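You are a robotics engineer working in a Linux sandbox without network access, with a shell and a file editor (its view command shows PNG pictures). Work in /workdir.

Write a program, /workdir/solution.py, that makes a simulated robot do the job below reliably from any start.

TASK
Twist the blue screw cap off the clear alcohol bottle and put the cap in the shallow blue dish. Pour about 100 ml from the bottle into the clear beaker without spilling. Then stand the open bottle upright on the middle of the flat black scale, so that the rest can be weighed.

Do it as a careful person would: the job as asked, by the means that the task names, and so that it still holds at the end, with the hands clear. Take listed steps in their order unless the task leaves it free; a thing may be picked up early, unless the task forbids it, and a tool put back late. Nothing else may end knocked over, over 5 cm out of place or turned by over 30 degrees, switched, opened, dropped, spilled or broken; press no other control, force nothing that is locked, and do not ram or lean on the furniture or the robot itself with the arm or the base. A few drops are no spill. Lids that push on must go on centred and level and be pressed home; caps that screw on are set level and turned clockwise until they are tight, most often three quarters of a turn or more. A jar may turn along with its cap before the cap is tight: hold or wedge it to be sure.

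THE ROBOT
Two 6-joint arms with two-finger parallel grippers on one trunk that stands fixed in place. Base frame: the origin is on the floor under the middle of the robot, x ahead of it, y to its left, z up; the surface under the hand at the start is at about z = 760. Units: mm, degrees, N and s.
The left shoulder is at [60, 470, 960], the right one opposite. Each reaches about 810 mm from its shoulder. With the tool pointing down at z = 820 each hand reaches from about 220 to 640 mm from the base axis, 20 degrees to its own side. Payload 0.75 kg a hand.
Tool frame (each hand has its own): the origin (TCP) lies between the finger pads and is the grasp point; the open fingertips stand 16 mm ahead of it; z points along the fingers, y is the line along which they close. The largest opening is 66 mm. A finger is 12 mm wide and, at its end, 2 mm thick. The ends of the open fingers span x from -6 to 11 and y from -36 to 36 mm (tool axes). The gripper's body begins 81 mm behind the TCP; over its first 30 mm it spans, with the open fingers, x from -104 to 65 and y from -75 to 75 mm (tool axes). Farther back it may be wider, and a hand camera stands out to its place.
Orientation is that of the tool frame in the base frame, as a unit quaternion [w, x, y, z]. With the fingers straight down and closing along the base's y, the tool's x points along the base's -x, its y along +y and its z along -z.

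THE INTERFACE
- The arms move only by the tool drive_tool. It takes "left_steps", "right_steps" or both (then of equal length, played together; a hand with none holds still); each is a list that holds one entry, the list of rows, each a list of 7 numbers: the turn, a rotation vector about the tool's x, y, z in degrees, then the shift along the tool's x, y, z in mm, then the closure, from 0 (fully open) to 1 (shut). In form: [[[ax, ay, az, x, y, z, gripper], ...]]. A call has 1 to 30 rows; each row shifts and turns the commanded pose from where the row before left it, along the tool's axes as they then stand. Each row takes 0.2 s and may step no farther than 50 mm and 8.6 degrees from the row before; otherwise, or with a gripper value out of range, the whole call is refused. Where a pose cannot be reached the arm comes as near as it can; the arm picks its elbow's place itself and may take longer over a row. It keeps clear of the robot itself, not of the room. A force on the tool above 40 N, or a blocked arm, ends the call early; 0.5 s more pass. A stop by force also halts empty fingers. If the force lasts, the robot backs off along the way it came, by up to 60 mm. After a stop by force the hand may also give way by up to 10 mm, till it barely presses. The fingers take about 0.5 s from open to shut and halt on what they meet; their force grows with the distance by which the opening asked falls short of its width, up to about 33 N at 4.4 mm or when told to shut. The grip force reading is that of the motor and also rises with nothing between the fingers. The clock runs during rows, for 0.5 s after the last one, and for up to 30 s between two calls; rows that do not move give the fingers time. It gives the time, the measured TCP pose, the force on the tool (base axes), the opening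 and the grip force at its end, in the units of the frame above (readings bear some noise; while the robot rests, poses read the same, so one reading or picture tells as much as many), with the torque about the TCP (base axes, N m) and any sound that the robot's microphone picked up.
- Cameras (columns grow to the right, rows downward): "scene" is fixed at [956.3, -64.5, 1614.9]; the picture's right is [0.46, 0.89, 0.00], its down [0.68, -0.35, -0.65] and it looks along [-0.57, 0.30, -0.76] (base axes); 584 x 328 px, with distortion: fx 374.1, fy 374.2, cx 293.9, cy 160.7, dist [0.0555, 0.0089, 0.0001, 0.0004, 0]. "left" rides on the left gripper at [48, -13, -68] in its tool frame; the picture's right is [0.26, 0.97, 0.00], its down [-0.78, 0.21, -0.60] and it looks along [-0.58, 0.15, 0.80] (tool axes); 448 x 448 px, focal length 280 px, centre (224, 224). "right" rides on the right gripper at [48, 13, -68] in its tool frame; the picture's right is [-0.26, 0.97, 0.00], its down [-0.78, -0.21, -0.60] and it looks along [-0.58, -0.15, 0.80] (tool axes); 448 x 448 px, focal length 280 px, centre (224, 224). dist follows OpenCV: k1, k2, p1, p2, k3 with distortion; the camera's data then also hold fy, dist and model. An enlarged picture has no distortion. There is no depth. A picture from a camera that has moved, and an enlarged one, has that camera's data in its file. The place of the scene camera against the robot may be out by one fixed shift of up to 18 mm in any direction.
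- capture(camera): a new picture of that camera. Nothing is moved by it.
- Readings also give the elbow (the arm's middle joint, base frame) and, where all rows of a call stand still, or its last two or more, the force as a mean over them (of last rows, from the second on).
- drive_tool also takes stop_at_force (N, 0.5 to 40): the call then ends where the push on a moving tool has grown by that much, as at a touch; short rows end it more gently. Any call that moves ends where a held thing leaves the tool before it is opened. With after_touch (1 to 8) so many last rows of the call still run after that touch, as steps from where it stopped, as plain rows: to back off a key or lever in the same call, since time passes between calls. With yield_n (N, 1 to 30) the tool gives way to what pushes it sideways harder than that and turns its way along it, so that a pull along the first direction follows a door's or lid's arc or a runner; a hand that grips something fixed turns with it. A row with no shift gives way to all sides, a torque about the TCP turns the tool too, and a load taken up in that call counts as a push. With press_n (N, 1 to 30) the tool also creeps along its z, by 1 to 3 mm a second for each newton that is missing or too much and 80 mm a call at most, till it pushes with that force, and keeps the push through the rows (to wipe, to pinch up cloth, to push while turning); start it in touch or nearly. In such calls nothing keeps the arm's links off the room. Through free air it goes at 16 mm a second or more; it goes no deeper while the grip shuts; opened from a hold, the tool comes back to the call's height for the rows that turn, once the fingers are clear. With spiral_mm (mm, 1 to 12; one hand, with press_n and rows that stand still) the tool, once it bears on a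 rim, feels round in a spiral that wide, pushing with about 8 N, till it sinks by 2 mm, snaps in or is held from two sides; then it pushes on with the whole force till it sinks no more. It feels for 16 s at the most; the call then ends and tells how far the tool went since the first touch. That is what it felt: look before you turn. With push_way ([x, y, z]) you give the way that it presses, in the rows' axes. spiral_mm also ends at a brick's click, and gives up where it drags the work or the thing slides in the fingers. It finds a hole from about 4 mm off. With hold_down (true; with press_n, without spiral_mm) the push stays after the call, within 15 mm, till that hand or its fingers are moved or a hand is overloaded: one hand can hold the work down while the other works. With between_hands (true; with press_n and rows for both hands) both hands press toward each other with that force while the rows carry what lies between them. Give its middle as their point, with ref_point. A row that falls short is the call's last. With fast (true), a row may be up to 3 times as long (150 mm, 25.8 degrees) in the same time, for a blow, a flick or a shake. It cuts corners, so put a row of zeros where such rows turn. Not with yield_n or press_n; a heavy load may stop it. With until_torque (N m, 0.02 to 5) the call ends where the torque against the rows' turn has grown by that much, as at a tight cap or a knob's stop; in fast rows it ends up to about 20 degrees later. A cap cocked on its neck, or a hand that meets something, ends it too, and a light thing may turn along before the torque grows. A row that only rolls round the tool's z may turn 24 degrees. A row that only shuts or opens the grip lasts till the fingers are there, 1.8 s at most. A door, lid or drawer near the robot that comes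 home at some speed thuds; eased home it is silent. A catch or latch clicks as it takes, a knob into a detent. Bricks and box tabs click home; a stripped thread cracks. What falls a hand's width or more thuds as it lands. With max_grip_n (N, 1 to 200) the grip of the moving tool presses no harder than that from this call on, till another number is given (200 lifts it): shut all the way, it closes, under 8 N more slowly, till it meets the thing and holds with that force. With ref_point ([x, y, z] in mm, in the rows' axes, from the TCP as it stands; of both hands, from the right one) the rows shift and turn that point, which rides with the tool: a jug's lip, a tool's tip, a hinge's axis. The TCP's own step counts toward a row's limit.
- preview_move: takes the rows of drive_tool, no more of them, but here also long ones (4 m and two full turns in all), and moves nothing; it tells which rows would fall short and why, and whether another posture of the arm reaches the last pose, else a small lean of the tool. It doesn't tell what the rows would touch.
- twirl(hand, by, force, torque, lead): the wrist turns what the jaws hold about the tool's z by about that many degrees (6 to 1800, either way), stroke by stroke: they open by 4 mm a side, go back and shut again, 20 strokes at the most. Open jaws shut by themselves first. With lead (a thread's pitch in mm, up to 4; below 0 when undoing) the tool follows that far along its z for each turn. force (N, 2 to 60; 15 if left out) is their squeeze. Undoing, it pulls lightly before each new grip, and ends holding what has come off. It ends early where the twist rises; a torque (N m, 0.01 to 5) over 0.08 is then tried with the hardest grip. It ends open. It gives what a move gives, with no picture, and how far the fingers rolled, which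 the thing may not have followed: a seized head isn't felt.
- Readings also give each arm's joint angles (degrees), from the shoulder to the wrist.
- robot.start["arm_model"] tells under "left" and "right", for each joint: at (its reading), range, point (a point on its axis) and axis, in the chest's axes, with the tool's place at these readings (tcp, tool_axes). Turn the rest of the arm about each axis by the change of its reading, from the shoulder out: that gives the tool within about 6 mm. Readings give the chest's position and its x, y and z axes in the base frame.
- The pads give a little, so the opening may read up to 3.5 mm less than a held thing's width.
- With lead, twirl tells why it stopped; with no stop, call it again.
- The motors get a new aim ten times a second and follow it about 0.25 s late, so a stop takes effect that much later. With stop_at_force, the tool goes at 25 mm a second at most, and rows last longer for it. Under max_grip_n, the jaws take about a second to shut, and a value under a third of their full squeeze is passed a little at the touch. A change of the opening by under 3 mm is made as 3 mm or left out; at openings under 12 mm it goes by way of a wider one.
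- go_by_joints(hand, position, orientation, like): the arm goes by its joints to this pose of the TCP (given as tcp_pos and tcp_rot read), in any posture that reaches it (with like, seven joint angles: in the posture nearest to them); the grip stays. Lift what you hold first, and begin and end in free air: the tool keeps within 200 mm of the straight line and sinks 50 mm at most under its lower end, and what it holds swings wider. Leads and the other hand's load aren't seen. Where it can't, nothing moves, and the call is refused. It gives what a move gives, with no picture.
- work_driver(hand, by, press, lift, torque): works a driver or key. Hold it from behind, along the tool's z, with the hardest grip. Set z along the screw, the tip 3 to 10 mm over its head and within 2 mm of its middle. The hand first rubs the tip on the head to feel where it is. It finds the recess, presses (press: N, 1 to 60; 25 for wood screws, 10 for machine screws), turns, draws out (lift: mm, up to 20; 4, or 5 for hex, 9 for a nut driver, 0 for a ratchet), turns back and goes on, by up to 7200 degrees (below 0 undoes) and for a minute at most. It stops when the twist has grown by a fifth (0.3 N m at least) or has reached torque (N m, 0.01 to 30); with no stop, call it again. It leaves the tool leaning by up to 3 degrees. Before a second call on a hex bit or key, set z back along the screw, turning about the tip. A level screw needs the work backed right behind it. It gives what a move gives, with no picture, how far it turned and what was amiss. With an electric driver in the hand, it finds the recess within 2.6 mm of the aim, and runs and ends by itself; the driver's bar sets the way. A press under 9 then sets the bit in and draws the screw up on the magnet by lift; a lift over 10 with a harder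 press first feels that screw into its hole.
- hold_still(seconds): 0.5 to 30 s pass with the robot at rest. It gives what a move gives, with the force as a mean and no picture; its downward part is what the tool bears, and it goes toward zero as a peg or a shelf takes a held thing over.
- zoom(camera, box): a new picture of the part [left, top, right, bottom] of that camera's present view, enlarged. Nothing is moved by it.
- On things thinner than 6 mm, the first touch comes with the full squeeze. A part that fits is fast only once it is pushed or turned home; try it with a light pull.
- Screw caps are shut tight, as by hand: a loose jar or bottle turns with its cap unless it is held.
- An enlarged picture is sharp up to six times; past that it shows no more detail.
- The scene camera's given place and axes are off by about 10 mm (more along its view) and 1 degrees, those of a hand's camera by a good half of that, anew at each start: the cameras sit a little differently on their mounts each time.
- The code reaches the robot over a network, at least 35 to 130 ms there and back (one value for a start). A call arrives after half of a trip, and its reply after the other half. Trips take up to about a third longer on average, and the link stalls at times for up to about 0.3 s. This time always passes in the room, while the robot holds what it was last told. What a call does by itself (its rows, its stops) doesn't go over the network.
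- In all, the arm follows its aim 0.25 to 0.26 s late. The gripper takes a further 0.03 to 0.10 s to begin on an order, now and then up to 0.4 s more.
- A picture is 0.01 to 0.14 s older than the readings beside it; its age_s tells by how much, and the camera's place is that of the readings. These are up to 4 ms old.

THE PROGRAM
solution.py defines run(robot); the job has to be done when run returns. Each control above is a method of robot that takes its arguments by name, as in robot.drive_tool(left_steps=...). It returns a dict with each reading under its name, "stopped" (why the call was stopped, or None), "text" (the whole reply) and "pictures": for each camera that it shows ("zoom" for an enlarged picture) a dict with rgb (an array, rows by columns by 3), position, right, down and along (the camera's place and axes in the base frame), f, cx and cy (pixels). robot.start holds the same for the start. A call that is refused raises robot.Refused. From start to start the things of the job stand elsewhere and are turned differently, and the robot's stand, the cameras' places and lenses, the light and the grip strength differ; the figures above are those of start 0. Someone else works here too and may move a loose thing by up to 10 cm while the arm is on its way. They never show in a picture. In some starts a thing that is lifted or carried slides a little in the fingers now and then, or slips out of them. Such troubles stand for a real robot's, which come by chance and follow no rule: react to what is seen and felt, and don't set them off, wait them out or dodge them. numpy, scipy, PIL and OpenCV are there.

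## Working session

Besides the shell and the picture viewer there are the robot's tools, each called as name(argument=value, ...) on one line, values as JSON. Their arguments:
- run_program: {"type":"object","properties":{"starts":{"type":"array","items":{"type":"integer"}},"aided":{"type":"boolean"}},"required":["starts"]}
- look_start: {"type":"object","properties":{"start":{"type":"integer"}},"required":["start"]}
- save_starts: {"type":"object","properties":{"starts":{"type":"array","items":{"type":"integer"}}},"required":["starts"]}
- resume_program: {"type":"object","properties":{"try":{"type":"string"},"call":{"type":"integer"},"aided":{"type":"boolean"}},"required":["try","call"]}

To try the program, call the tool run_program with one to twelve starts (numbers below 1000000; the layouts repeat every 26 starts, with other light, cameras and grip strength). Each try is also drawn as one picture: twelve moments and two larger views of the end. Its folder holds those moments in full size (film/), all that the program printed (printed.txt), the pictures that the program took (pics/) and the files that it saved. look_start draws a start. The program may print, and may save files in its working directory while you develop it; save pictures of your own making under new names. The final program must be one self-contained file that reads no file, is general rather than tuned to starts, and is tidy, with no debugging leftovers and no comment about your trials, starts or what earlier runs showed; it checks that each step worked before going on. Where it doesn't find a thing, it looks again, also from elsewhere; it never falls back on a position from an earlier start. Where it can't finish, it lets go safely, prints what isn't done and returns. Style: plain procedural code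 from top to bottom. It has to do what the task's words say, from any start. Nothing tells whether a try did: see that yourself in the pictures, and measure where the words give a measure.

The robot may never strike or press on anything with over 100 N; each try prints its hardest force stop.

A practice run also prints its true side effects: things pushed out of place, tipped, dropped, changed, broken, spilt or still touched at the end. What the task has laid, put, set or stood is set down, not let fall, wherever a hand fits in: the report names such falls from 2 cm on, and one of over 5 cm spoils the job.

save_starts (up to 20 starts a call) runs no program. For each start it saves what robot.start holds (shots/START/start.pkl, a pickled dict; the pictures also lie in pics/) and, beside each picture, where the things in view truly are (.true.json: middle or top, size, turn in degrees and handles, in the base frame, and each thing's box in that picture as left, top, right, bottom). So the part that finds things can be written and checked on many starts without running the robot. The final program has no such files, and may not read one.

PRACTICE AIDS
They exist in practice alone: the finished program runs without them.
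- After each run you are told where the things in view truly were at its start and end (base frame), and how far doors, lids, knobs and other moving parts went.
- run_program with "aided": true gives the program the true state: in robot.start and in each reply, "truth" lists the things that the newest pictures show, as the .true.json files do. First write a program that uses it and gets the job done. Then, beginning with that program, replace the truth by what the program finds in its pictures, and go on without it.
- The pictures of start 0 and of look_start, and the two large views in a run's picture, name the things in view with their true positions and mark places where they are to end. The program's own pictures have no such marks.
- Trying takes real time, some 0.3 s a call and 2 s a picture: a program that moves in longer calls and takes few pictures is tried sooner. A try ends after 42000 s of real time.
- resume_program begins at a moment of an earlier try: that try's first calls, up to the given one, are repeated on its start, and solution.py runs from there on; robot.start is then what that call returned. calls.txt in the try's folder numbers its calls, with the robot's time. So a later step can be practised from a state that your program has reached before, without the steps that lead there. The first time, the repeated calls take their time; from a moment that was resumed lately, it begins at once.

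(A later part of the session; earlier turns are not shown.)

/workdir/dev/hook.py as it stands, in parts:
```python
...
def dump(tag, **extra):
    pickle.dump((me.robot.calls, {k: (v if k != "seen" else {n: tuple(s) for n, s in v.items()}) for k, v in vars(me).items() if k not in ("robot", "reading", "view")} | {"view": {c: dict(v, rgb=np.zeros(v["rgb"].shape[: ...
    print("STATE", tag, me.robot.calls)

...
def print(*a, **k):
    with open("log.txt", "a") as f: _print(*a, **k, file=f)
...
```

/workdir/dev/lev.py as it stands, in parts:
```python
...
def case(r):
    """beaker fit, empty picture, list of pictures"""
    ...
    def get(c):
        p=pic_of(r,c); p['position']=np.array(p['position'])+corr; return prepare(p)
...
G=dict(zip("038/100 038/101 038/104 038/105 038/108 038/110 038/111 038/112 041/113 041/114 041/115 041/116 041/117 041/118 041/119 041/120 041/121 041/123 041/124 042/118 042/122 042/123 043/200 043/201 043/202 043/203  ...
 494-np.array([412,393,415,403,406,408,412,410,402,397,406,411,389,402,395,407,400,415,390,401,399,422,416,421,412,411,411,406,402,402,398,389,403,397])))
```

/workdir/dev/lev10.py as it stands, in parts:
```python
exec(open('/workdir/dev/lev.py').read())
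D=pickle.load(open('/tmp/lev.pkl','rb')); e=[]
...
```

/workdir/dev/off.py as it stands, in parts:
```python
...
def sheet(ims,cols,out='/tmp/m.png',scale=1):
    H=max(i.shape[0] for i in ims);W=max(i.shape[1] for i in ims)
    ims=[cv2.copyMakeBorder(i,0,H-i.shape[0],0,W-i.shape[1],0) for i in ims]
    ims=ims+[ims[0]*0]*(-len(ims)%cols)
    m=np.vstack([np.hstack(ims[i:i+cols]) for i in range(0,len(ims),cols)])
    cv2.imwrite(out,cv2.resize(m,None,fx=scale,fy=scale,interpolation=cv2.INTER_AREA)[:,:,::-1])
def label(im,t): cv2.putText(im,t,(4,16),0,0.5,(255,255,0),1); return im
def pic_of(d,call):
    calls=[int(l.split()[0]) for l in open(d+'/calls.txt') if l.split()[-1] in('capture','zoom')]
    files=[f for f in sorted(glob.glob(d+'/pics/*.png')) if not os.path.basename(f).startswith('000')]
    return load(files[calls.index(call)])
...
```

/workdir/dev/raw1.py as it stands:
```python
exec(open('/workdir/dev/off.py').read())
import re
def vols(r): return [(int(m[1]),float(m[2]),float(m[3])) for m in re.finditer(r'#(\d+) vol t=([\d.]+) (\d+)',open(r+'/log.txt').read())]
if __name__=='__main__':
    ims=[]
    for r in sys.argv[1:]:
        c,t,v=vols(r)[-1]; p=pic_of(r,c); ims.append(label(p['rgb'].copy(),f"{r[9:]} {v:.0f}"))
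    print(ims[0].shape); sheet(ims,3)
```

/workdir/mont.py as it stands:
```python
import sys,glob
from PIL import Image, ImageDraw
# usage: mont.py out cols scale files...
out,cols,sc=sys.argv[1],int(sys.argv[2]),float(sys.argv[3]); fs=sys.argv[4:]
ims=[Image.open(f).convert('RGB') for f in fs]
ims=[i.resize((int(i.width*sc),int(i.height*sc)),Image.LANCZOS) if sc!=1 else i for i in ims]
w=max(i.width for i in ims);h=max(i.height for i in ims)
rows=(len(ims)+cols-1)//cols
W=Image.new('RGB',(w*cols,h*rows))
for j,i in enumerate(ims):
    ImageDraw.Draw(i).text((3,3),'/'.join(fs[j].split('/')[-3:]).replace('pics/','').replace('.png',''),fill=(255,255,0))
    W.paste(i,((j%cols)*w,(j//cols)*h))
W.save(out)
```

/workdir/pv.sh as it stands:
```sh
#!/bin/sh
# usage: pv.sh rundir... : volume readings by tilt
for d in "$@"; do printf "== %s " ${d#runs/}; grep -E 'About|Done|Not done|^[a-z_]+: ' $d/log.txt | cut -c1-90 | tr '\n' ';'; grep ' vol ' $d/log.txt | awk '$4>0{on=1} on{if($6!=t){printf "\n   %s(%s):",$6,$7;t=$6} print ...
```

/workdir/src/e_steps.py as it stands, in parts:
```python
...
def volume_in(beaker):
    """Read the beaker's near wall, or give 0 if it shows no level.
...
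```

run_program(starts=[212,213,214,215,216,217,218,219])

```text
start 212: the program ran to its end; ended at 306 s after 283 calls; force stops 0; side effects: none; picture: runs/046_start212/film.png
truly, at the start (base frame, mm): alcohol bottle middle [392.0, 100.0, 854.0], turned 83.0 degrees; spare dish top [583.0, 93.0, 764.0], turned 176.0 degrees; lab beaker middle [574.0, -58.0, 807.0], turned -31.0 degrees; bench scale pan top [370.0, -70.0, 778.0], turned -90.0 degrees; lid middle [392.0, 100.0, 943.0], turned 83.0 degrees; bench scale tare button middle [266.0, -125.0, 779.0], slid to -0.0 (shut 0.0, open 2.0); count button middle [303.0, 148.0, 810.0], slid to -0.0 (shut 0.0, open 6.0); zero button middle [303.0, 108.0, 808.0], slid to -0.0 (shut 0.0, open 4.0); bench scale middle [352.0, -70.0, 769.0], turned -90.0 degrees; test button middle [480.0, 285.0, 828.0], slid to -0.0 (shut 0.0, open 4.0); tester power switch middle [480.0, 400.0, 825.0], turned to 0.0 degrees (shut 0.0, open 24.0); tester hood middle [586.0, 340.0, 862.0], turned to -0.0 degrees (shut 0.0, open 100.0); lens cleaning brush middle [550.0, -225.0, 776.0], turned 2.0 degrees; greased lens barrel middle [492.0, -420.0, 872.0], turned -136.0 degrees; spare blue dish middle [583.0, 93.0, 772.0], turned 176.0 degrees
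truly, at the end (base frame, mm): alcohol bottle middle [372.0, -70.0, 872.0], turned 60.0 degrees; spare dish top [582.0, 92.0, 764.0], turned 176.0 degrees; lab beaker middle [574.0, -58.0, 807.0], turned -31.0 degrees; top blister tray middle [462.0, -497.0, 862.0], turned -77.0 degrees; tester power switch middle [480.0, 400.0, 825.0], turned to 0.0 degrees (shut 0.0, open 24.0); tester hood middle [586.0, 340.0, 862.0], turned to -0.0 degrees (shut 0.0, open 100.0); test button middle [480.0, 285.0, 828.0], slid to -0.0 (shut 0.0, open 4.0); lens cleaning brush middle [550.0, -225.0, 776.0], turned 2.0 degrees
truly, parts that move: bench scale tare button slides from 0 (shut) to 2 (open) mm: -0 at the start, -0 to -0 on the way, -0 at the end; count button slides from 0 (shut) to 6 (open) mm: -0 at the start, -0 to -0 on the way, -0 at the end; zero button slides from 0 (shut) to 4 (open) mm: -0 at the start, -0 to -0 on the way, -0 at the end; test button slides from 0 (shut) to 4 (open) mm: -0 at the start, -0 to -0 on the way, -0 at the end; tester power switch turns from 0 (shut) to 24 (open) degrees: 0 at the start, 0 to 0 on the way, 0 at the end; tester hood turns from 0 (shut) to 100 (open) degrees: -0 at the start, -0 to -0 on the way, -0 at the end; alcohol pump slides from 0 (shut) to 13 (open) mm: -0 at the start, -0 to -0 on the way, -0 at the end; grease pump slides from 0 (shut) to 13 (open) mm: -0 at the start, -0 to -0 on the way, -0 at the end

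start 213: the program ran to its end; ended at 257 s after 247 calls; force stops 0; side effects: none; picture: runs/046_start213/film.png
truly, at the start (base frame, mm): alcohol bottle middle [475.0, 120.0, 854.0], turned -106.0 degrees; spare dish top [604.0, 70.0, 764.0], turned -90.0 degrees; lab beaker middle [584.0, -68.0, 807.0], turned -90.0 degrees; bench scale pan top [427.0, -20.0, 778.0], turned -90.0 degrees; lid middle [475.0, 120.0, 943.0], turned -106.0 degrees; count button middle [303.0, 198.0, 810.0], slid to -0.0 (shut 0.0, open 6.0); zero button middle [303.0, 158.0, 808.0], slid to -0.0 (shut 0.0, open 4.0); bench scale tare button middle [323.0, -75.0, 779.0], slid to -0.0 (shut 0.0, open 2.0); test button middle [480.0, 335.0, 828.0], slid to -0.0 (shut 0.0, open 4.0); bench scale middle [409.0, -20.0, 769.0], turned -90.0 degrees; tester hood middle [586.0, 390.0, 862.0], turned to -0.0 degrees (shut 0.0, open 100.0); tester power switch middle [480.0, 450.0, 825.0], turned to 0.0 degrees (shut 0.0, open 24.0); greased lens barrel middle [492.0, -370.0, 872.0], turned -136.0 degrees; lens cleaning brush middle [550.0, -175.0, 776.0], turned 2.0 degrees; spare blue dish middle [604.0, 70.0, 772.0], turned -90.0 degrees; greased lens barrel middle [537.0, -360.0, 872.0], turned 155.0 degrees
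truly, at the end (base frame, mm): alcohol bottle middle [428.0, -21.0, 872.0], turned -135.0 degrees; spare dish top [603.0, 69.0, 764.0], turned -92.0 degrees; lab beaker middle [584.0, -68.0, 807.0], turned -90.0 degrees; top blister tray middle [462.0, -446.0, 862.0], turned -77.0 degrees; greased lens barrel middle [512.0, -458.0, 872.0], turned -8.0 degrees; greased lens barrel middle [502.0, -414.0, 872.0], turned -128.0 degrees; greased lens barrel middle [522.0, -502.0, 872.0], turned -137.0 degrees; greased lens barrel middle [492.0, -370.0, 872.0], turned -136.0 degrees; stacked blister tray middle [462.0, -446.0, 842.0], turned -77.0 degrees; greased lens barrel middle [557.0, -448.0, 872.0], turned -133.0 degrees; greased lens barrel middle [547.0, -404.0, 872.0], turned -67.0 degrees; greased lens barrel middle [567.0, -492.0, 872.0], turned 8.0 degrees; greased lens barrel middle [537.0, -360.0, 872.0], turned 155.0 degrees; stacked blister tray middle [462.0, -446.0, 822.0], turned -77.0 degrees; tester power switch middle [480.0, 450.0, 825.0], turned to 0.0 degrees (shut 0.0, open 24.0); stacked blister tray middle [462.0, -446.0, 802.0], turned -77.0 degrees
truly, parts that move: count button slides from 0 (shut) to 6 (open) mm: -0 at the start, -0 to -0 on the way, -0 at the end; zero button slides from 0 (shut) to 4 (open) mm: -0 at the start, -0 to -0 on the way, -0 at the end; bench scale tare button slides from 0 (shut) to 2 (open) mm: -0 at the start, -0 to -0 on the way, -0 at the end; test button slides from 0 (shut) to 4 (open) mm: -0 at the start, -0 to -0 on the way, -0 at the end; tester hood turns from 0 (shut) to 100 (open) degrees: -0 at the start, -0 to -0 on the way, -0 at the end; tester power switch turns from 0 (shut) to 24 (open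) degrees: 0 at the start, 0 to 0 on the way, 0 at the end; alcohol pump slides from 0 (shut) to 13 (open) mm: -0 at the start, -0 to -0 on the way, -0 at the end; grease pump slides from 0 (shut) to 13 (open) mm: -0 at the start, -0 to -0 on the way, -0 at the end

start 214: the program ran to its end; ended at 300 s after 277 calls; force stops 0; side effects: none; picture: runs/046_start214/film.png
truly, at the start (base frame, mm): alcohol bottle middle [474.0, 195.0, 854.0], turned -67.0 degrees; spare dish top [561.0, 55.0, 764.0], turned 30.0 degrees; lab beaker middle [555.0, -84.0, 807.0], turned 168.0 degrees; bench scale pan top [360.0, -20.0, 778.0], turned -90.0 degrees; lid middle [474.0, 195.0, 943.0], turned -67.0 degrees; bench scale tare button middle [256.0, -75.0, 779.0], slid to -0.0 (shut 0.0, open 2.0); bench scale middle [342.0, -20.0, 769.0], turned -90.0 degrees; test button middle [480.0, 335.0, 828.0], slid to -0.0 (shut 0.0, open 4.0); count button middle [303.0, 198.0, 810.0], slid to -0.0 (shut 0.0, open 6.0); zero button middle [303.0, 158.0, 808.0], slid to -0.0 (shut 0.0, open 4.0); tester power switch middle [480.0, 450.0, 825.0], turned to 0.0 degrees (shut 0.0, open 24.0); tester hood middle [586.0, 390.0, 862.0], turned to -0.0 degrees (shut 0.0, open 100.0); lens cleaning brush middle [550.0, -175.0, 776.0], turned 2.0 degrees; greased lens barrel middle [492.0, -370.0, 872.0], turned -136.0 degrees; spare blue dish middle [561.0, 55.0, 772.0], turned 30.0 degrees; greased lens barrel middle [537.0, -360.0, 872.0], turned 154.0 degrees
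truly, at the end (base frame, mm): alcohol bottle middle [362.0, -18.0, 872.0], turned -102.0 degrees; spare dish top [561.0, 55.0, 764.0], turned 31.0 degrees; lab beaker middle [555.0, -84.0, 807.0], turned 168.0 degrees; top blister tray middle [462.0, -447.0, 862.0], turned -77.0 degrees; greased lens barrel middle [492.0, -370.0, 872.0], turned -136.0 degrees; stacked blister tray middle [462.0, -447.0, 842.0], turned -77.0 degrees; stacked blister tray middle [462.0, -447.0, 822.0], turned -77.0 degrees; tester power switch middle [480.0, 450.0, 825.0], turned to 0.0 degrees (shut 0.0, open 24.0); stacked blister tray middle [462.0, -447.0, 802.0], turned -77.0 degrees; tester hood middle [586.0, 390.0, 862.0], turned to -0.0 degrees (shut 0.0, open 100.0); test button middle [480.0, 335.0, 828.0], slid to -0.0 (shut 0.0, open 4.0); stacked blister tray middle [462.0, -447.0, 782.0], turned -77.0 degrees; count button middle [303.0, 198.0, 810.0], slid to -0.0 (shut 0.0, open 6.0)
truly, parts that move: bench scale tare button slides from 0 (shut) to 2 (open) mm: -0 at the start, -0 to -0 on the way, -0 at the end; test button slides from 0 (shut) to 4 (open) mm: -0 at the start, -0 to -0 on the way, -0 at the end; count button slides from 0 (shut) to 6 (open) mm: -0 at the start, -0 to -0 on the way, -0 at the end; zero button slides from 0 (shut) to 4 (open) mm: -0 at the start, -0 to -0 on the way, -0 at the end; tester power switch turns from 0 (shut) to 24 (open) degrees: 0 at the start, 0 to 0 on the way, 0 at the end; tester hood turns from 0 (shut) to 100 (open) degrees: -0 at the start, -0 to -0 on the way, -0 at the end; alcohol pump slides from 0 (shut) to 13 (open) mm: -0 at the start, -0 to -0 on the way, -0 at the end; grease pump slides from 0 (shut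) to 13 (open) mm: -0 at the start, -0 to -0 on the way, -0 at the end

start 215: the program ran to its end; ended at 267 s after 234 calls; force stops 0; side effects: none; picture: runs/046_start215/film.png
truly, at the start (base frame, mm): alcohol bottle middle [409.0, 237.0, 854.0], turned -69.0 degrees; spare dish top [605.0, 70.0, 764.0], turned -90.0 degrees; lab beaker middle [585.0, -68.0, 807.0], turned -90.0 degrees; bench scale pan top [428.0, -20.0, 778.0], turned -90.0 degrees; lid middle [409.0, 237.0, 943.0], turned -69.0 degrees; count button middle [303.0, 198.0, 810.0], slid to -0.0 (shut 0.0, open 6.0); bench scale tare button middle [324.0, -75.0, 779.0], slid to -0.0 (shut 0.0, open 2.0); zero button middle [303.0, 158.0, 808.0], slid to -0.0 (shut 0.0, open 4.0); test button middle [480.0, 335.0, 828.0], slid to -0.0 (shut 0.0, open 4.0); bench scale middle [410.0, -20.0, 769.0], turned -90.0 degrees; tester power switch middle [480.0, 450.0, 825.0], turned to 0.0 degrees (shut 0.0, open 24.0); tester hood middle [586.0, 390.0, 862.0], turned to -0.0 degrees (shut 0.0, open 100.0); lens cleaning brush middle [550.0, -175.0, 776.0], turned 2.0 degrees; greased lens barrel middle [492.0, -370.0, 872.0], turned -136.0 degrees; greased lens barrel middle [537.0, -360.0, 872.0], turned 155.0 degrees; spare blue dish middle [605.0, 70.0, 772.0], turned -90.0 degrees
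truly, at the end (base frame, mm): alcohol bottle middle [433.0, -22.0, 872.0], turned -108.0 degrees; spare dish top [602.0, 68.0, 764.0], turned -93.0 degrees; lab beaker middle [585.0, -68.0, 807.0], turned -90.0 degrees; top blister tray middle [462.0, -446.0, 862.0], turned -77.0 degrees; greased lens barrel middle [502.0, -414.0, 872.0], turned -128.0 degrees; greased lens barrel middle [492.0, -370.0, 872.0], turned -136.0 degrees; greased lens barrel middle [537.0, -360.0, 872.0], turned 155.0 degrees; tester power switch middle [480.0, 450.0, 825.0], turned to 0.0 degrees (shut 0.0, open 24.0); tester hood middle [586.0, 390.0, 862.0], turned to -0.0 degrees (shut 0.0, open 100.0); test button middle [480.0, 335.0, 828.0], slid to -0.0 (shut 0.0, open 4.0); count button middle [303.0, 198.0, 810.0], slid to -0.0 (shut 0.0, open 6.0)
truly, parts that move: count button slides from 0 (shut) to 6 (open) mm: -0 at the start, -0 to -0 on the way, -0 at the end; bench scale tare button slides from 0 (shut) to 2 (open) mm: -0 at the start, -0 to -0 on the way, -0 at the end; zero button slides from 0 (shut) to 4 (open) mm: -0 at the start, -0 to -0 on the way, -0 at the end; test button slides from 0 (shut) to 4 (open) mm: -0 at the start, -0 to -0 on the way, -0 at the end; tester power switch turns from 0 (shut) to 24 (open) degrees: 0 at the start, 0 to 0 on the way, 0 at the end; tester hood turns from 0 (shut) to 100 (open) degrees: -0 at the start, -0 to -0 on the way, -0 at the end; alcohol pump slides from 0 (shut) to 13 (open) mm: -0 at the start, -0 to -0 on the way, -0 at the end; grease pump slides from 0 (shut) to 13 (open) mm: -0 at the start, -0 to -0 on the way, -0 at the end

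start 216: the program ran to its end; ended at 295 s after 284 calls; force stops 0; side effects: none; picture: runs/046_start216/film.png
truly, at the start (base frame, mm): alcohol bottle middle [509.0, 212.0, 854.0], turned 179.0 degrees; spare dish top [619.0, 120.0, 764.0], turned -90.0 degrees; lab beaker middle [599.0, -18.0, 807.0], turned -90.0 degrees; bench scale pan top [442.0, 30.0, 778.0], turned -90.0 degrees; lid middle [509.0, 212.0, 943.0], turned 180.0 degrees; count button middle [253.0, 248.0, 810.0], slid to -0.0 (shut 0.0, open 6.0); bench scale tare button middle [338.0, -25.0, 779.0], slid to -0.0 (shut 0.0, open 2.0); test button middle [430.0, 385.0, 828.0], slid to -0.0 (shut 0.0, open 4.0); bench scale middle [424.0, 30.0, 769.0], turned -90.0 degrees; tester hood middle [536.0, 440.0, 862.0], turned to -0.0 degrees (shut 0.0, open 100.0); tester power switch middle [430.0, 500.0, 825.0], turned to 0.0 degrees (shut 0.0, open 24.0); lens cleaning brush middle [500.0, -125.0, 776.0], turned 2.0 degrees; greased lens barrel middle [442.0, -320.0, 872.0], turned -136.0 degrees; greased lens barrel middle [487.0, -310.0, 872.0], turned 155.0 degrees; alcohol pump middle [704.0, 180.0, 918.0], slid to -0.0 (shut 0.0, open 13.0); greased lens barrel middle [452.0, -364.0, 872.0], turned -128.0 degrees
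truly, at the end (base frame, mm): alcohol bottle middle [446.0, 31.0, 872.0], turned 140.0 degrees; spare dish top [619.0, 120.0, 764.0], turned -90.0 degrees; lab beaker middle [599.0, -18.0, 807.0], turned -90.0 degrees; greased lens barrel middle [462.0, -408.0, 872.0], turned -8.0 degrees; top blister tray middle [412.0, -396.0, 862.0], turned -77.0 degrees; greased lens barrel middle [452.0, -364.0, 872.0], turned -128.0 degrees; greased lens barrel middle [507.0, -398.0, 872.0], turned -133.0 degrees; stacked blister tray middle [412.0, -396.0, 842.0], turned -77.0 degrees; greased lens barrel middle [497.0, -354.0, 872.0], turned -67.0 degrees; tester hood middle [536.0, 440.0, 862.0], turned to -0.0 degrees (shut 0.0, open 100.0); greased lens barrel middle [442.0, -320.0, 872.0], turned -136.0 degrees; test button middle [430.0, 385.0, 828.0], slid to -0.0 (shut 0.0, open 4.0); greased lens barrel middle [487.0, -310.0, 872.0], turned 155.0 degrees; stacked blister tray middle [412.0, -396.0, 822.0], turned -77.0 degrees; stacked blister tray middle [412.0, -396.0, 802.0], turned -77.0 degrees; stacked blister tray middle [412.0, -396.0, 782.0], turned -77.0 degrees
truly, parts that move: count button slides from 0 (shut) to 6 (open) mm: -0 at the start, -0 to -0 on the way, -0 at the end; bench scale tare button slides from 0 (shut) to 2 (open) mm: -0 at the start, -0 to -0 on the way, -0 at the end; test button slides from 0 (shut) to 4 (open) mm: -0 at the start, -0 to -0 on the way, -0 at the end; tester hood turns from 0 (shut) to 100 (open) degrees: -0 at the start, -0 to -0 on the way, -0 at the end; tester power switch turns from 0 (shut) to 24 (open) degrees: 0 at the start, 0 to 0 on the way, 0 at the end; alcohol pump slides from 0 (shut) to 13 (open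) mm: -0 at the start, -0 to -0 on the way, -0 at the end; grease pump slides from 0 (shut) to 13 (open) mm: -0 at the start, -0 to -0 on the way, -0 at the end; zero button slides from 0 (shut) to 4 (open) mm: -0 at the start, -0 to -0 on the way, -0 at the end

start 217: the program ran to its end; ended at 275 s after 240 calls; force stops 0; side effects: none; picture: runs/046_start217/film.png
truly, at the start (base frame, mm): alcohol bottle middle [535.0, 191.0, 854.0], turned -16.0 degrees; spare dish top [604.0, 20.0, 764.0], turned -90.0 degrees; lab beaker middle [584.0, -118.0, 807.0], turned -90.0 degrees; bench scale pan top [427.0, -70.0, 778.0], turned -90.0 degrees; bench scale tare button middle [323.0, -125.0, 779.0], slid to -0.0 (shut 0.0, open 2.0); zero button middle [253.0, 108.0, 808.0], slid to -0.0 (shut 0.0, open 4.0); bench scale middle [409.0, -70.0, 769.0], turned -90.0 degrees; count button middle [253.0, 148.0, 810.0], slid to -0.0 (shut 0.0, open 6.0); lid middle [535.0, 190.0, 944.0], turned -16.0 degrees; lens cleaning brush middle [500.0, -225.0, 776.0], turned 2.0 degrees; greased lens barrel middle [487.0, -410.0, 872.0], turned 154.0 degrees; grease pump middle [701.0, -80.0, 938.0], slid to -0.0 (shut 0.0, open 13.0)
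truly, at the end (base frame, mm): alcohol bottle middle [429.0, -69.0, 872.0], turned -62.0 degrees; spare dish top [602.0, 18.0, 764.0], turned -92.0 degrees; lab beaker middle [584.0, -118.0, 807.0], turned -90.0 degrees; bench scale pan top [427.0, -70.0, 778.0], turned -90.0 degrees; top blister tray middle [412.0, -497.0, 862.0], turned -77.0 degrees; stacked blister tray middle [412.0, -497.0, 842.0], turned -77.0 degrees; stacked blister tray middle [412.0, -497.0, 822.0], turned -77.0 degrees; tester hood middle [536.0, 340.0, 862.0], turned to -0.0 degrees (shut 0.0, open 100.0); stacked blister tray middle [412.0, -497.0, 802.0], turned -77.0 degrees; stacked blister tray middle [412.0, -497.0, 782.0], turned -77.0 degrees; test button middle [430.0, 285.0, 828.0], slid to -0.0 (shut 0.0, open 4.0); sample lens barrel middle [585.0, -300.0, 790.0], turned -90.0 degrees; lens sleeve middle [625.0, -360.0, 782.0], turned -90.0 degrees; lens cleaning brush middle [500.0, -225.0, 776.0], turned 2.0 degrees
truly, parts that move: bench scale tare button slides from 0 (shut) to 2 (open) mm: -0 at the start, -0 to -0 on the way, -0 at the end; zero button slides from 0 (shut) to 4 (open) mm: -0 at the start, -0 to -0 on the way, -0 at the end; count button slides from 0 (shut) to 6 (open) mm: -0 at the start, -0 to -0 on the way, -0 at the end; grease pump slides from 0 (shut) to 13 (open) mm: -0 at the start, -0 to -0 on the way, -0 at the end; tester hood turns from 0 (shut) to 100 (open) degrees: -0 at the start, -0 to -0 on the way, -0 at the end; test button slides from 0 (shut) to 4 (open) mm: -0 at the start, -0 to -0 on the way, -0 at the end; tester power switch turns from 0 (shut) to 24 (open) degrees: 0 at the start, 0 to 0 on the way, 0 at the end; alcohol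 pump slides from 0 (shut) to 13 (open) mm: -0 at the start, -0 to -0 on the way, -0 at the end

start 218: the program ran to its end; ended at 270 s after 238 calls; force stops 0; side effects: none; picture: runs/046_start218/film.png
truly, at the start (base frame, mm): alcohol bottle middle [348.0, 111.0, 854.0], turned -62.0 degrees; spare dish top [553.0, 20.0, 764.0], turned -90.0 degrees; lab beaker middle [531.0, -111.0, 807.0], turned 8.0 degrees; bench scale pan top [376.0, -70.0, 778.0], turned -90.0 degrees; lid middle [348.0, 111.0, 943.0], turned -62.0 degrees; count button middle [253.0, 148.0, 810.0], slid to -0.0 (shut 0.0, open 6.0); zero button middle [253.0, 108.0, 808.0], slid to -0.0 (shut 0.0, open 4.0); bench scale tare button middle [272.0, -125.0, 779.0], slid to -0.0 (shut 0.0, open 2.0); test button middle [430.0, 285.0, 828.0], slid to -0.0 (shut 0.0, open 4.0); bench scale middle [358.0, -70.0, 769.0], turned -90.0 degrees; tester hood middle [536.0, 340.0, 862.0], turned to -0.0 degrees (shut 0.0, open 100.0); lens cleaning brush middle [500.0, -225.0, 776.0], turned 2.0 degrees; greased lens barrel middle [442.0, -420.0, 872.0], turned -136.0 degrees; greased lens barrel middle [487.0, -410.0, 872.0], turned 155.0 degrees; spare blue dish middle [553.0, 20.0, 772.0], turned -90.0 degrees; alcohol pump middle [704.0, 80.0, 918.0], slid to -0.0 (shut 0.0, open 13.0)
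truly, at the end (base frame, mm): alcohol bottle middle [380.0, -69.0, 872.0], turned -84.0 degrees; spare dish top [553.0, 20.0, 764.0], turned -90.0 degrees; lab beaker middle [531.0, -111.0, 807.0], turned 8.0 degrees; greased lens barrel middle [452.0, -464.0, 872.0], turned -128.0 degrees; greased lens barrel middle [442.0, -420.0, 872.0], turned -136.0 degrees; greased lens barrel middle [462.0, -508.0, 872.0], turned -8.0 degrees; top blister tray middle [412.0, -496.0, 862.0], turned -77.0 degrees; greased lens barrel middle [497.0, -454.0, 872.0], turned -67.0 degrees; greased lens barrel middle [487.0, -410.0, 872.0], turned 155.0 degrees; greased lens barrel middle [507.0, -498.0, 872.0], turned -133.0 degrees; greased lens barrel middle [472.0, -552.0, 872.0], turned -137.0 degrees; stacked blister tray middle [412.0, -496.0, 842.0], turned -77.0 degrees; greased lens barrel middle [517.0, -542.0, 872.0], turned 8.0 degrees; stacked blister tray middle [412.0, -496.0, 822.0], turned -77.0 degrees; stacked blister tray middle [412.0, -496.0, 802.0], turned -77.0 degrees; tester hood middle [536.0, 340.0, 862.0], turned to -0.0 degrees (shut 0.0, open 100.0)
truly, parts that move: count button slides from 0 (shut) to 6 (open) mm: -0 at the start, -0 to -0 on the way, -0 at the end; zero button slides from 0 (shut) to 4 (open) mm: -0 at the start, -0 to -0 on the way, -0 at the end; bench scale tare button slides from 0 (shut) to 2 (open) mm: -0 at the start, -0 to -0 on the way, -0 at the end; test button slides from 0 (shut) to 4 (open) mm: -0 at the start, -0 to -0 on the way, -0 at the end; tester hood turns from 0 (shut) to 100 (open) degrees: -0 at the start, -0 to -0 on the way, -0 at the end; alcohol pump slides from 0 (shut) to 13 (open) mm: -0 at the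 start, -0 to -0 on the way, -0 at the end; tester power switch turns from 0 (shut) to 24 (open) degrees: 0 at the start, 0 to 0 on the way, 0 at the end; grease pump slides from 0 (shut) to 13 (open) mm: -0 at the start, -0 to -0 on the way, -0 at the end

start 219: the program ran to its end; ended at 271 s after 236 calls; force stops 0; side effects: none; picture: runs/046_start219/film.png
truly, at the start (base frame, mm): alcohol bottle middle [355.0, 129.0, 854.0], turned -15.0 degrees; spare dish top [591.0, 20.0, 764.0], turned -90.0 degrees; lab beaker middle [571.0, -118.0, 807.0], turned -90.0 degrees; bench scale pan top [414.0, -70.0, 778.0], turned -90.0 degrees; lid middle [355.0, 129.0, 943.0], turned -15.0 degrees; count button middle [253.0, 148.0, 810.0], slid to -0.0 (shut 0.0, open 6.0); zero button middle [253.0, 108.0, 808.0], slid to -0.0 (shut 0.0, open 4.0); bench scale tare button middle [310.0, -125.0, 779.0], slid to -0.0 (shut 0.0, open 2.0); test button middle [430.0, 285.0, 828.0], slid to -0.0 (shut 0.0, open 4.0); bench scale middle [396.0, -70.0, 769.0], turned -90.0 degrees; tester hood middle [536.0, 340.0, 862.0], turned to -0.0 degrees (shut 0.0, open 100.0); tester power switch middle [430.0, 400.0, 825.0], turned to 0.0 degrees (shut 0.0, open 24.0); lens cleaning brush middle [500.0, -225.0, 776.0], turned 2.0 degrees; alcohol pump middle [704.0, 80.0, 918.0], slid to -0.0 (shut 0.0, open 13.0); spare blue dish middle [591.0, 20.0, 772.0], turned -90.0 degrees; greased lens barrel middle [442.0, -420.0, 872.0], turned -136.0 degrees
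truly, at the end (base frame, mm): alcohol bottle middle [418.0, -69.0, 872.0], turned -40.0 degrees; spare dish top [591.0, 20.0, 764.0], turned -90.0 degrees; lab beaker middle [571.0, -118.0, 807.0], turned -90.0 degrees; bench scale pan top [414.0, -70.0, 778.0], turned -90.0 degrees; greased lens barrel middle [452.0, -464.0, 872.0], turned -128.0 degrees; greased lens barrel middle [442.0, -420.0, 872.0], turned -136.0 degrees; greased lens barrel middle [462.0, -508.0, 872.0], turned -8.0 degrees; top blister tray middle [412.0, -497.0, 862.0], turned -77.0 degrees; greased lens barrel middle [497.0, -454.0, 872.0], turned -67.0 degrees; greased lens barrel middle [487.0, -410.0, 872.0], turned 154.0 degrees; greased lens barrel middle [507.0, -498.0, 872.0], turned -133.0 degrees; greased lens barrel middle [472.0, -552.0, 872.0], turned -137.0 degrees; stacked blister tray middle [412.0, -497.0, 842.0], turned -77.0 degrees; greased lens barrel middle [517.0, -542.0, 872.0], turned 8.0 degrees; stacked blister tray middle [412.0, -497.0, 822.0], turned -77.0 degrees; stacked blister tray middle [412.0, -497.0, 802.0], turned -77.0 degrees
truly, parts that move: count button slides from 0 (shut) to 6 (open) mm: -0 at the start, -0 to -0 on the way, -0 at the end; zero button slides from 0 (shut) to 4 (open) mm: -0 at the start, -0 to -0 on the way, -0 at the end; bench scale tare button slides from 0 (shut) to 2 (open) mm: -0 at the start, -0 to -0 on the way, -0 at the end; test button slides from 0 (shut) to 4 (open) mm: -0 at the start, -0 to -0 on the way, -0 at the end; tester hood turns from 0 (shut) to 100 (open) degrees: -0 at the start, -0 to -0 on the way, -0 at the end; tester power switch turns from 0 (shut) to 24 (open) degrees: 0 at the start, 0 to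 0 on the way, 0 at the end; alcohol pump slides from 0 (shut) to 13 (open) mm: -0 at the start, -0 to -0 on the way, -0 at the end; grease pump slides from 0 (shut) to 13 (open) mm: -0 at the start, -0 to -0 on the way, -0 at the end
```

```bash
cd /workdir; ./pv.sh runs/046_start*; python3 mont.py /tmp/disp.png 8 0.35 runs/046_start*/display.jpg
```

```text
== 046_start212 About 105 ml are in the beaker.;Done.;
   70.5(70.7): 111 0 136 0 0 126 20 20 7 0 9 10 9
   73.5(74.1): 15 18 41 22 27 31 26 27 34 36 27 28 29
   76.5(76.8): 37 40 44 45 46 48 50 51 52
   79.5(80.1): 63 74 79 83 84 86 89 89 90
   80.2(80.6): 95 95 97
   80.6(80.9): 101 114 105 114
== 046_start213 About 99 ml are in the beaker.;Done.;
   73.5(73.8): 14 23 29 31 35 33 32 33
   76.5(77.1): 48 51 56 60 60 71 73 73 67 72 69 69 69
   78.5(78.7): 75 81 82 85 85 88 89 90
   79.1(79.3): 101 98 99 99
== 046_start214 About 97 ml are in the beaker.;Done.;
   67.5(67.6): 51 0 0 13 0 0 48 0 0 14 0 0 12 14 107 7
   70.5(70.9): 29 33 26 31 30 29
   73.5(73.7): 132 0 46 48 51 132 58 58 58
   76.1(76.5): 0 0 0 0 88 0 88 92 92 92
   76.6(77.3): 90 96 100 97 98
== 046_start215 About 95 ml are in the beaker.;Done.;
   73.5(74.1): 26 39 45 44 43
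   76.5(76.6): 56 0 69 73 77 73 73 78 78 80
   77.8(77.9): 85 88 91 93 94 94
   78.2(78.3): 97 97 95 95 95
== 046_start216 About 99 ml are in the beaker.;Done.;
   67.5(67.3): 101 22 0 0 0 0 0 133 0 0 16 0 60 18 0 0
   69.0(69.0): 5 0 0 0 22 18 22 23 23
   72.0(71.9): 31 34 31 34 37 39 42 41 41
   75.0(75.6): 56 57 67 81 68 73 73 63 73 75 77 78 78
   76.3(76.7): 83 84 85
   77.4(77.6): 93 97 99 99 99
== 046_start217 About 98 ml are in the beaker.;Done.;
   72.0(71.9): 26 39 41 0 52 52 50
   75.0(74.9): 63 66 73 75 77 79 82 84 85 86 86
   75.9(75.3): 88 87 84 84 88 89 90
   76.5(76.6): 95 98 99 98 99
== 046_start218 About 96 ml are in the beaker.;Done.;
   73.5(73.4): 24 0 26 30 35 34 37 39 40 39
   76.5(76.3): 46 59 0 66 65 71 71 73
   78.3(78.5): 83 0 90 97 99 96 96
== 046_start219 About 99 ml are in the beaker.;Done.;
   72.0(72.1): 19 92 33 33 34
   75.0(75.0): 45 0 51 59 60 64 62 61 65 65 66
   77.2(76.9): 69 77 77 78
   78.6(78.1): 90 94 97 99 99 99
```

View /tmp/disp.png

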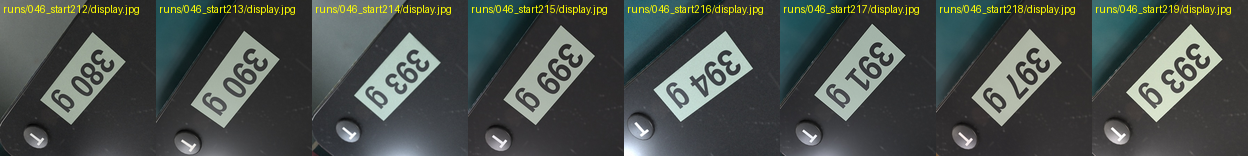

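```bash
cd /workdir && cat > dev/raw2.py <<'E'
exec(open('/workdir/dev/raw1.py').read().split("if __name__")[0])
ims=[]
for a in sys.argv[1:]:
    r,ks=a.split(':')
    for k in ks.split(','):
        c,t,v=vols(r)[int(k)]; p=pic_of(r,c); ims.append(label(p['rgb'].copy(),f"{r[9:]} [{k}] {v:.0f}"))
sheet(ims,4,scale=0.8)
E
python3 dev/raw2.py runs/046_start212:-7,-4,-3,-2,-1 runs/046_start213:-1 runs/046_start214:-1 runs/046_start217:-1; grep -A22 "tilt 80.2" runs/046_start212/log.txt | cut -c1-130 | head -16; grep "see_beaker" runs/046_start212/log.txt
```

```text
#245 vol t=258.60 95 tilt 80.2 80.6
#247 vol t=259.90 95 tilt 80.2 80.6
#249 vol t=261.20 97 tilt 80.2 80.7
#250 go run_in t=262 r [472 -30 879] miss=[-1 -1 -1] 0.3 F=[-11  -8   2] w=59.4 
#252 vol t=263.40 101 tilt 80.6 80.9
#254 vol t=264.70 114 tilt 80.6 80.9
#255 go run_in t=267 r [485 -32 895] miss=[-2  0 -1] 0.4 F=[ 2  0 -8] w=59.4 
#257 vol t=268.50 105 tilt 80.6 47.7
#259 vol t=269.80 114 tilt 80.6 47.7
About 105 ml are in the beaker.
#260 go leave_beaker t=274 r [422 -18 944] miss=[3 1 5] 0.7 F=[ 8  6 -7] w=59.4 
#261 go wait_over_scale t=276 r [366 -50 930] miss=[-1  1  5] 0.6 F=[-1 -1 -6] w=59.4 
#262 go raise_left t=278 l [ 460  130 1047] miss=[-1  1  7] 1.2 F=[ 6 -3  4] w=66.0 
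STEP stand_on_scale
STATE 262_stand_on_scale 262
#263 jump look_from_above t=280 l [ 267   88 1039] miss=[  4  -3 -15] 1.6 F=[  9 -14   2] w=66.0 
#115 see 35 see_beaker beaker m=0.79 pos=[572 -60 755] d=[  3.9 -12.7  -1.8] lean=[0.4 1.5]
#122 see 39 see_beaker beaker m=0.82 pos=[572 -60 755] d=[-0.4  0.9  0.5] lean=[0.3 1.6]
```

View /tmp/m.png

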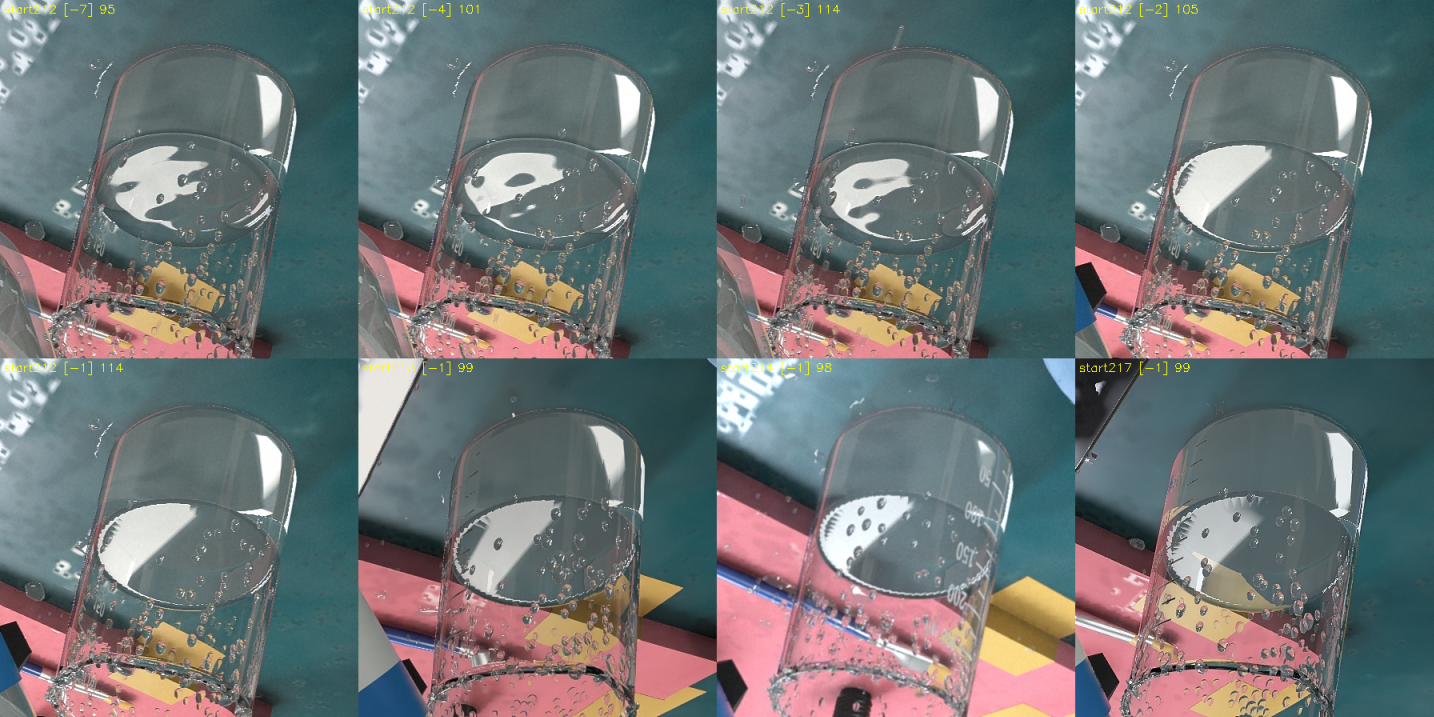

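```bash
cd /workdir && cat > dev/lev11.py <<'E'
exec(open('/workdir/dev/lev.py').read())
D={}
for n in G:
    r='runs/'+n.replace('/','_start'); c=case(r); L_=open(r+'/log.txt').read().split('\n'); out=[]
    for k,t,v in c.V:
        p=c.get(k); picture=lambda *a: p
        nxt=next(l for l in L_ if l.startswith('#') and int(l[1:].split()[0])>k)
        kind='T' if 'go run_in' in nxt and int(nxt[1:].split()[0])==k+1 else 'B' if ' go ' in nxt and int(nxt[1:].split()[0])==k+1 else 'h'
        out.append((t,v,volume_in(c.beaker),kind))
    D[n]=out; f=next(i for i,o in enumerate(out) if o[1]>0)
    print(n,G[n],' '.join(f"{o[2]:.0f}{o[3]}" for o in out[f-1:]))
pickle.dump(D,open('/tmp/series.pkl','wb'))
E
python3 dev/lev11.py
```

```text
038/100 82 0T 0h 16T 29T 32h 45T 52T 60T 68h 78h 0B 81B
038/101 101 0T 18h 33T 35T 43T 44h 61h 0T 0T 86h 105B 102B
038/104 79 0T 16h 0T 0T 35T 49T 55h 107B 73B 73T 73T 76h 79B 79B
038/105 91 0T 19h 21T 29T 40T 48T 55h 73h 78T 86h 96B 94B
038/108 88 0T 0h 27h 28T 31T 35T 40T 62T 71h 87B 90B
038/110 86 12T 23h 12T 0T 31T 29T 41h 97T 52T 68h 0h 93h 86B 86B
038/111 82 0T 18h 0T 27T 33T 0T 50h 75h 0T 80B 82B
038/112 84 0T 0h 26T 0T 33T 43T 46h 61h 71T 67T 77B 85B
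041/113 92 0T 0h 31T 40T 48h 56T 65T 78h 94B 92B
041/114 97 0T 23h 29T 44h 0h 56T 47T 63T 76T 88B 98B
041/115 88 68T 24h 43h 34T 50T 57T 66h 81h 86B 88B
041/116 83 0T 18h 39T 40T 49T 57h 81h 82h 84B 84B
041/117 105 0T 0h 67T 27h 37T 39T 47h 0h 75T 60T 72T 84h 101B 105B
041/118 92 22T 29h 49T 57T 62h 81h 86h 99B 94B
041/119 99 0T 16h 29T 0T 39T 49T 60h 80h 87T 100h 102B 101B
041/120 87 0T 25h 43h 51h 0T 55T 56T 65h 87B 88B
041/121 94 0T 16h 34h 44T 0T 48T 51T 64h 0h 100B 96B
041/123 79 21T 23h 31T 50T 45T 63h 77B 79B
041/124 104 0T 19h 27T 32T 0T 59h 66h 67T 114T 90h 103B 105B
042/118 93 0T 38h 78h 77h 86T 82h 95B 86B
042/122 95 0T 32h 56h 71T 69T 82h 99B 101B
042/123 72 23T 0h 0h 71h 71h 83h 73B 72B
043/200 78 0T 14h 24T 27T 41T 0T 0T 58T 0h 84B 79B
043/201 73 54T 0h 27T 30h 0T 0T 50T 0T 0h 69B 73B
043/202 82 0T 133h 35h 31T 41T 50T 65h 68h 69T 0B 83B
043/203 83 0T 0h 0T 44T 47T 61h 73h 75B 76B 76T 75T 78h 80h 80T 83B 84B
043/204 83 0T 26h 25h 36T 40T 37T 45h 61h 58T 69T 75B 82B
043/205 88 0T 18h 29T 33T 44T 54T 69h 82h 94B 90B
043/206 92 135T 0h 29h 35T 36T 51T 59T 65h 0h 82B 94B
043/207 92 0T 20h 24h 34T 31T 43T 133h 61T 63T 75h 85B 93B
043/208 96 0T 0h 0h 0h 46T 41T 0T 63T 75T 95B 97B
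043/209 105 22T 31h 40T 54T 61h 71h 75T 77T 89h 103B 105B
043/210 91 0T 21h 33T 39T 47T 58h 78h 87h 92B 92B
043/211 97 14T 25h 48h 58h 60T 60T 66T 73h 93B 99B
```

```bash
cd /workdir; ls; ls src src_bak4; wc -l src/*.py; grep -n "^def \|^# " src/e_steps.py
```

```text
blob.py
dev
lay.py
lay2.py
lg.sh
mk.sh
mk2.sh
mont.py
pics
pv.sh
runs
shots
sm.sh
solution.py
src
src_bak1
src_bak2
src_bak3
src_bak4
start0
src:
a_head.py
b_motion.py
c_vision.py
d_look.py
e_steps.py
f_run.py

src_bak4:
a_head.py
b_motion.py
c_vision.py
d_look.py
e_steps.py
f_run.py
   94 src/a_head.py
  157 src/b_motion.py
  247 src/c_vision.py
  134 src/d_look.py
  346 src/e_steps.py
   88 src/f_run.py
 1066 total
3:# ---------------------------------------------------------------- taking the bottle
5:def on_axis(thing, height):
9:def aligned(thing, rot):
14:def close_in(thing, outline, height, rot, standoffs):
26:def pinch_cap(thing, outline, height):
33:def take_by_cap():
38:def carry_to_meeting():
49:def grip_body(bottle, outline):
73:def hand_over():
80:def take_open_bottle():
87:def held_point():
92:def held_bottle():
98:def see_held_bottle(outline, wide):
108:def holding(foot, axes):
114:def upright_at(foot, ground):
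118:def pan_of(scale, height=0.0):
122:def wait_over_scale():
126:# ---------------------------------------------------------------- the cap
128:def capped(bottle):
135:def look_at_held_bottle(outline):
141:def unscrew():
168:def pick_up_cap():
177:def over_dish(dish):
189:def place_cap():
204:def check_cap():
215:# ---------------------------------------------------------------- pouring
217:def tilted(beaker, tilt, back=0.0):
226:def watch(beaker):
236:def see_beaker(beaker, wide, enough=0.55):
241:def volume_in(beaker):
266:def await_level(beaker):
280:def run_in(beaker):
293:def bring_to_beaker():
307:def pour():
318:def leave_beaker():
326:# ---------------------------------------------------------------- the scale
328:def stand_on_scale():
341:def check_bottle():
```

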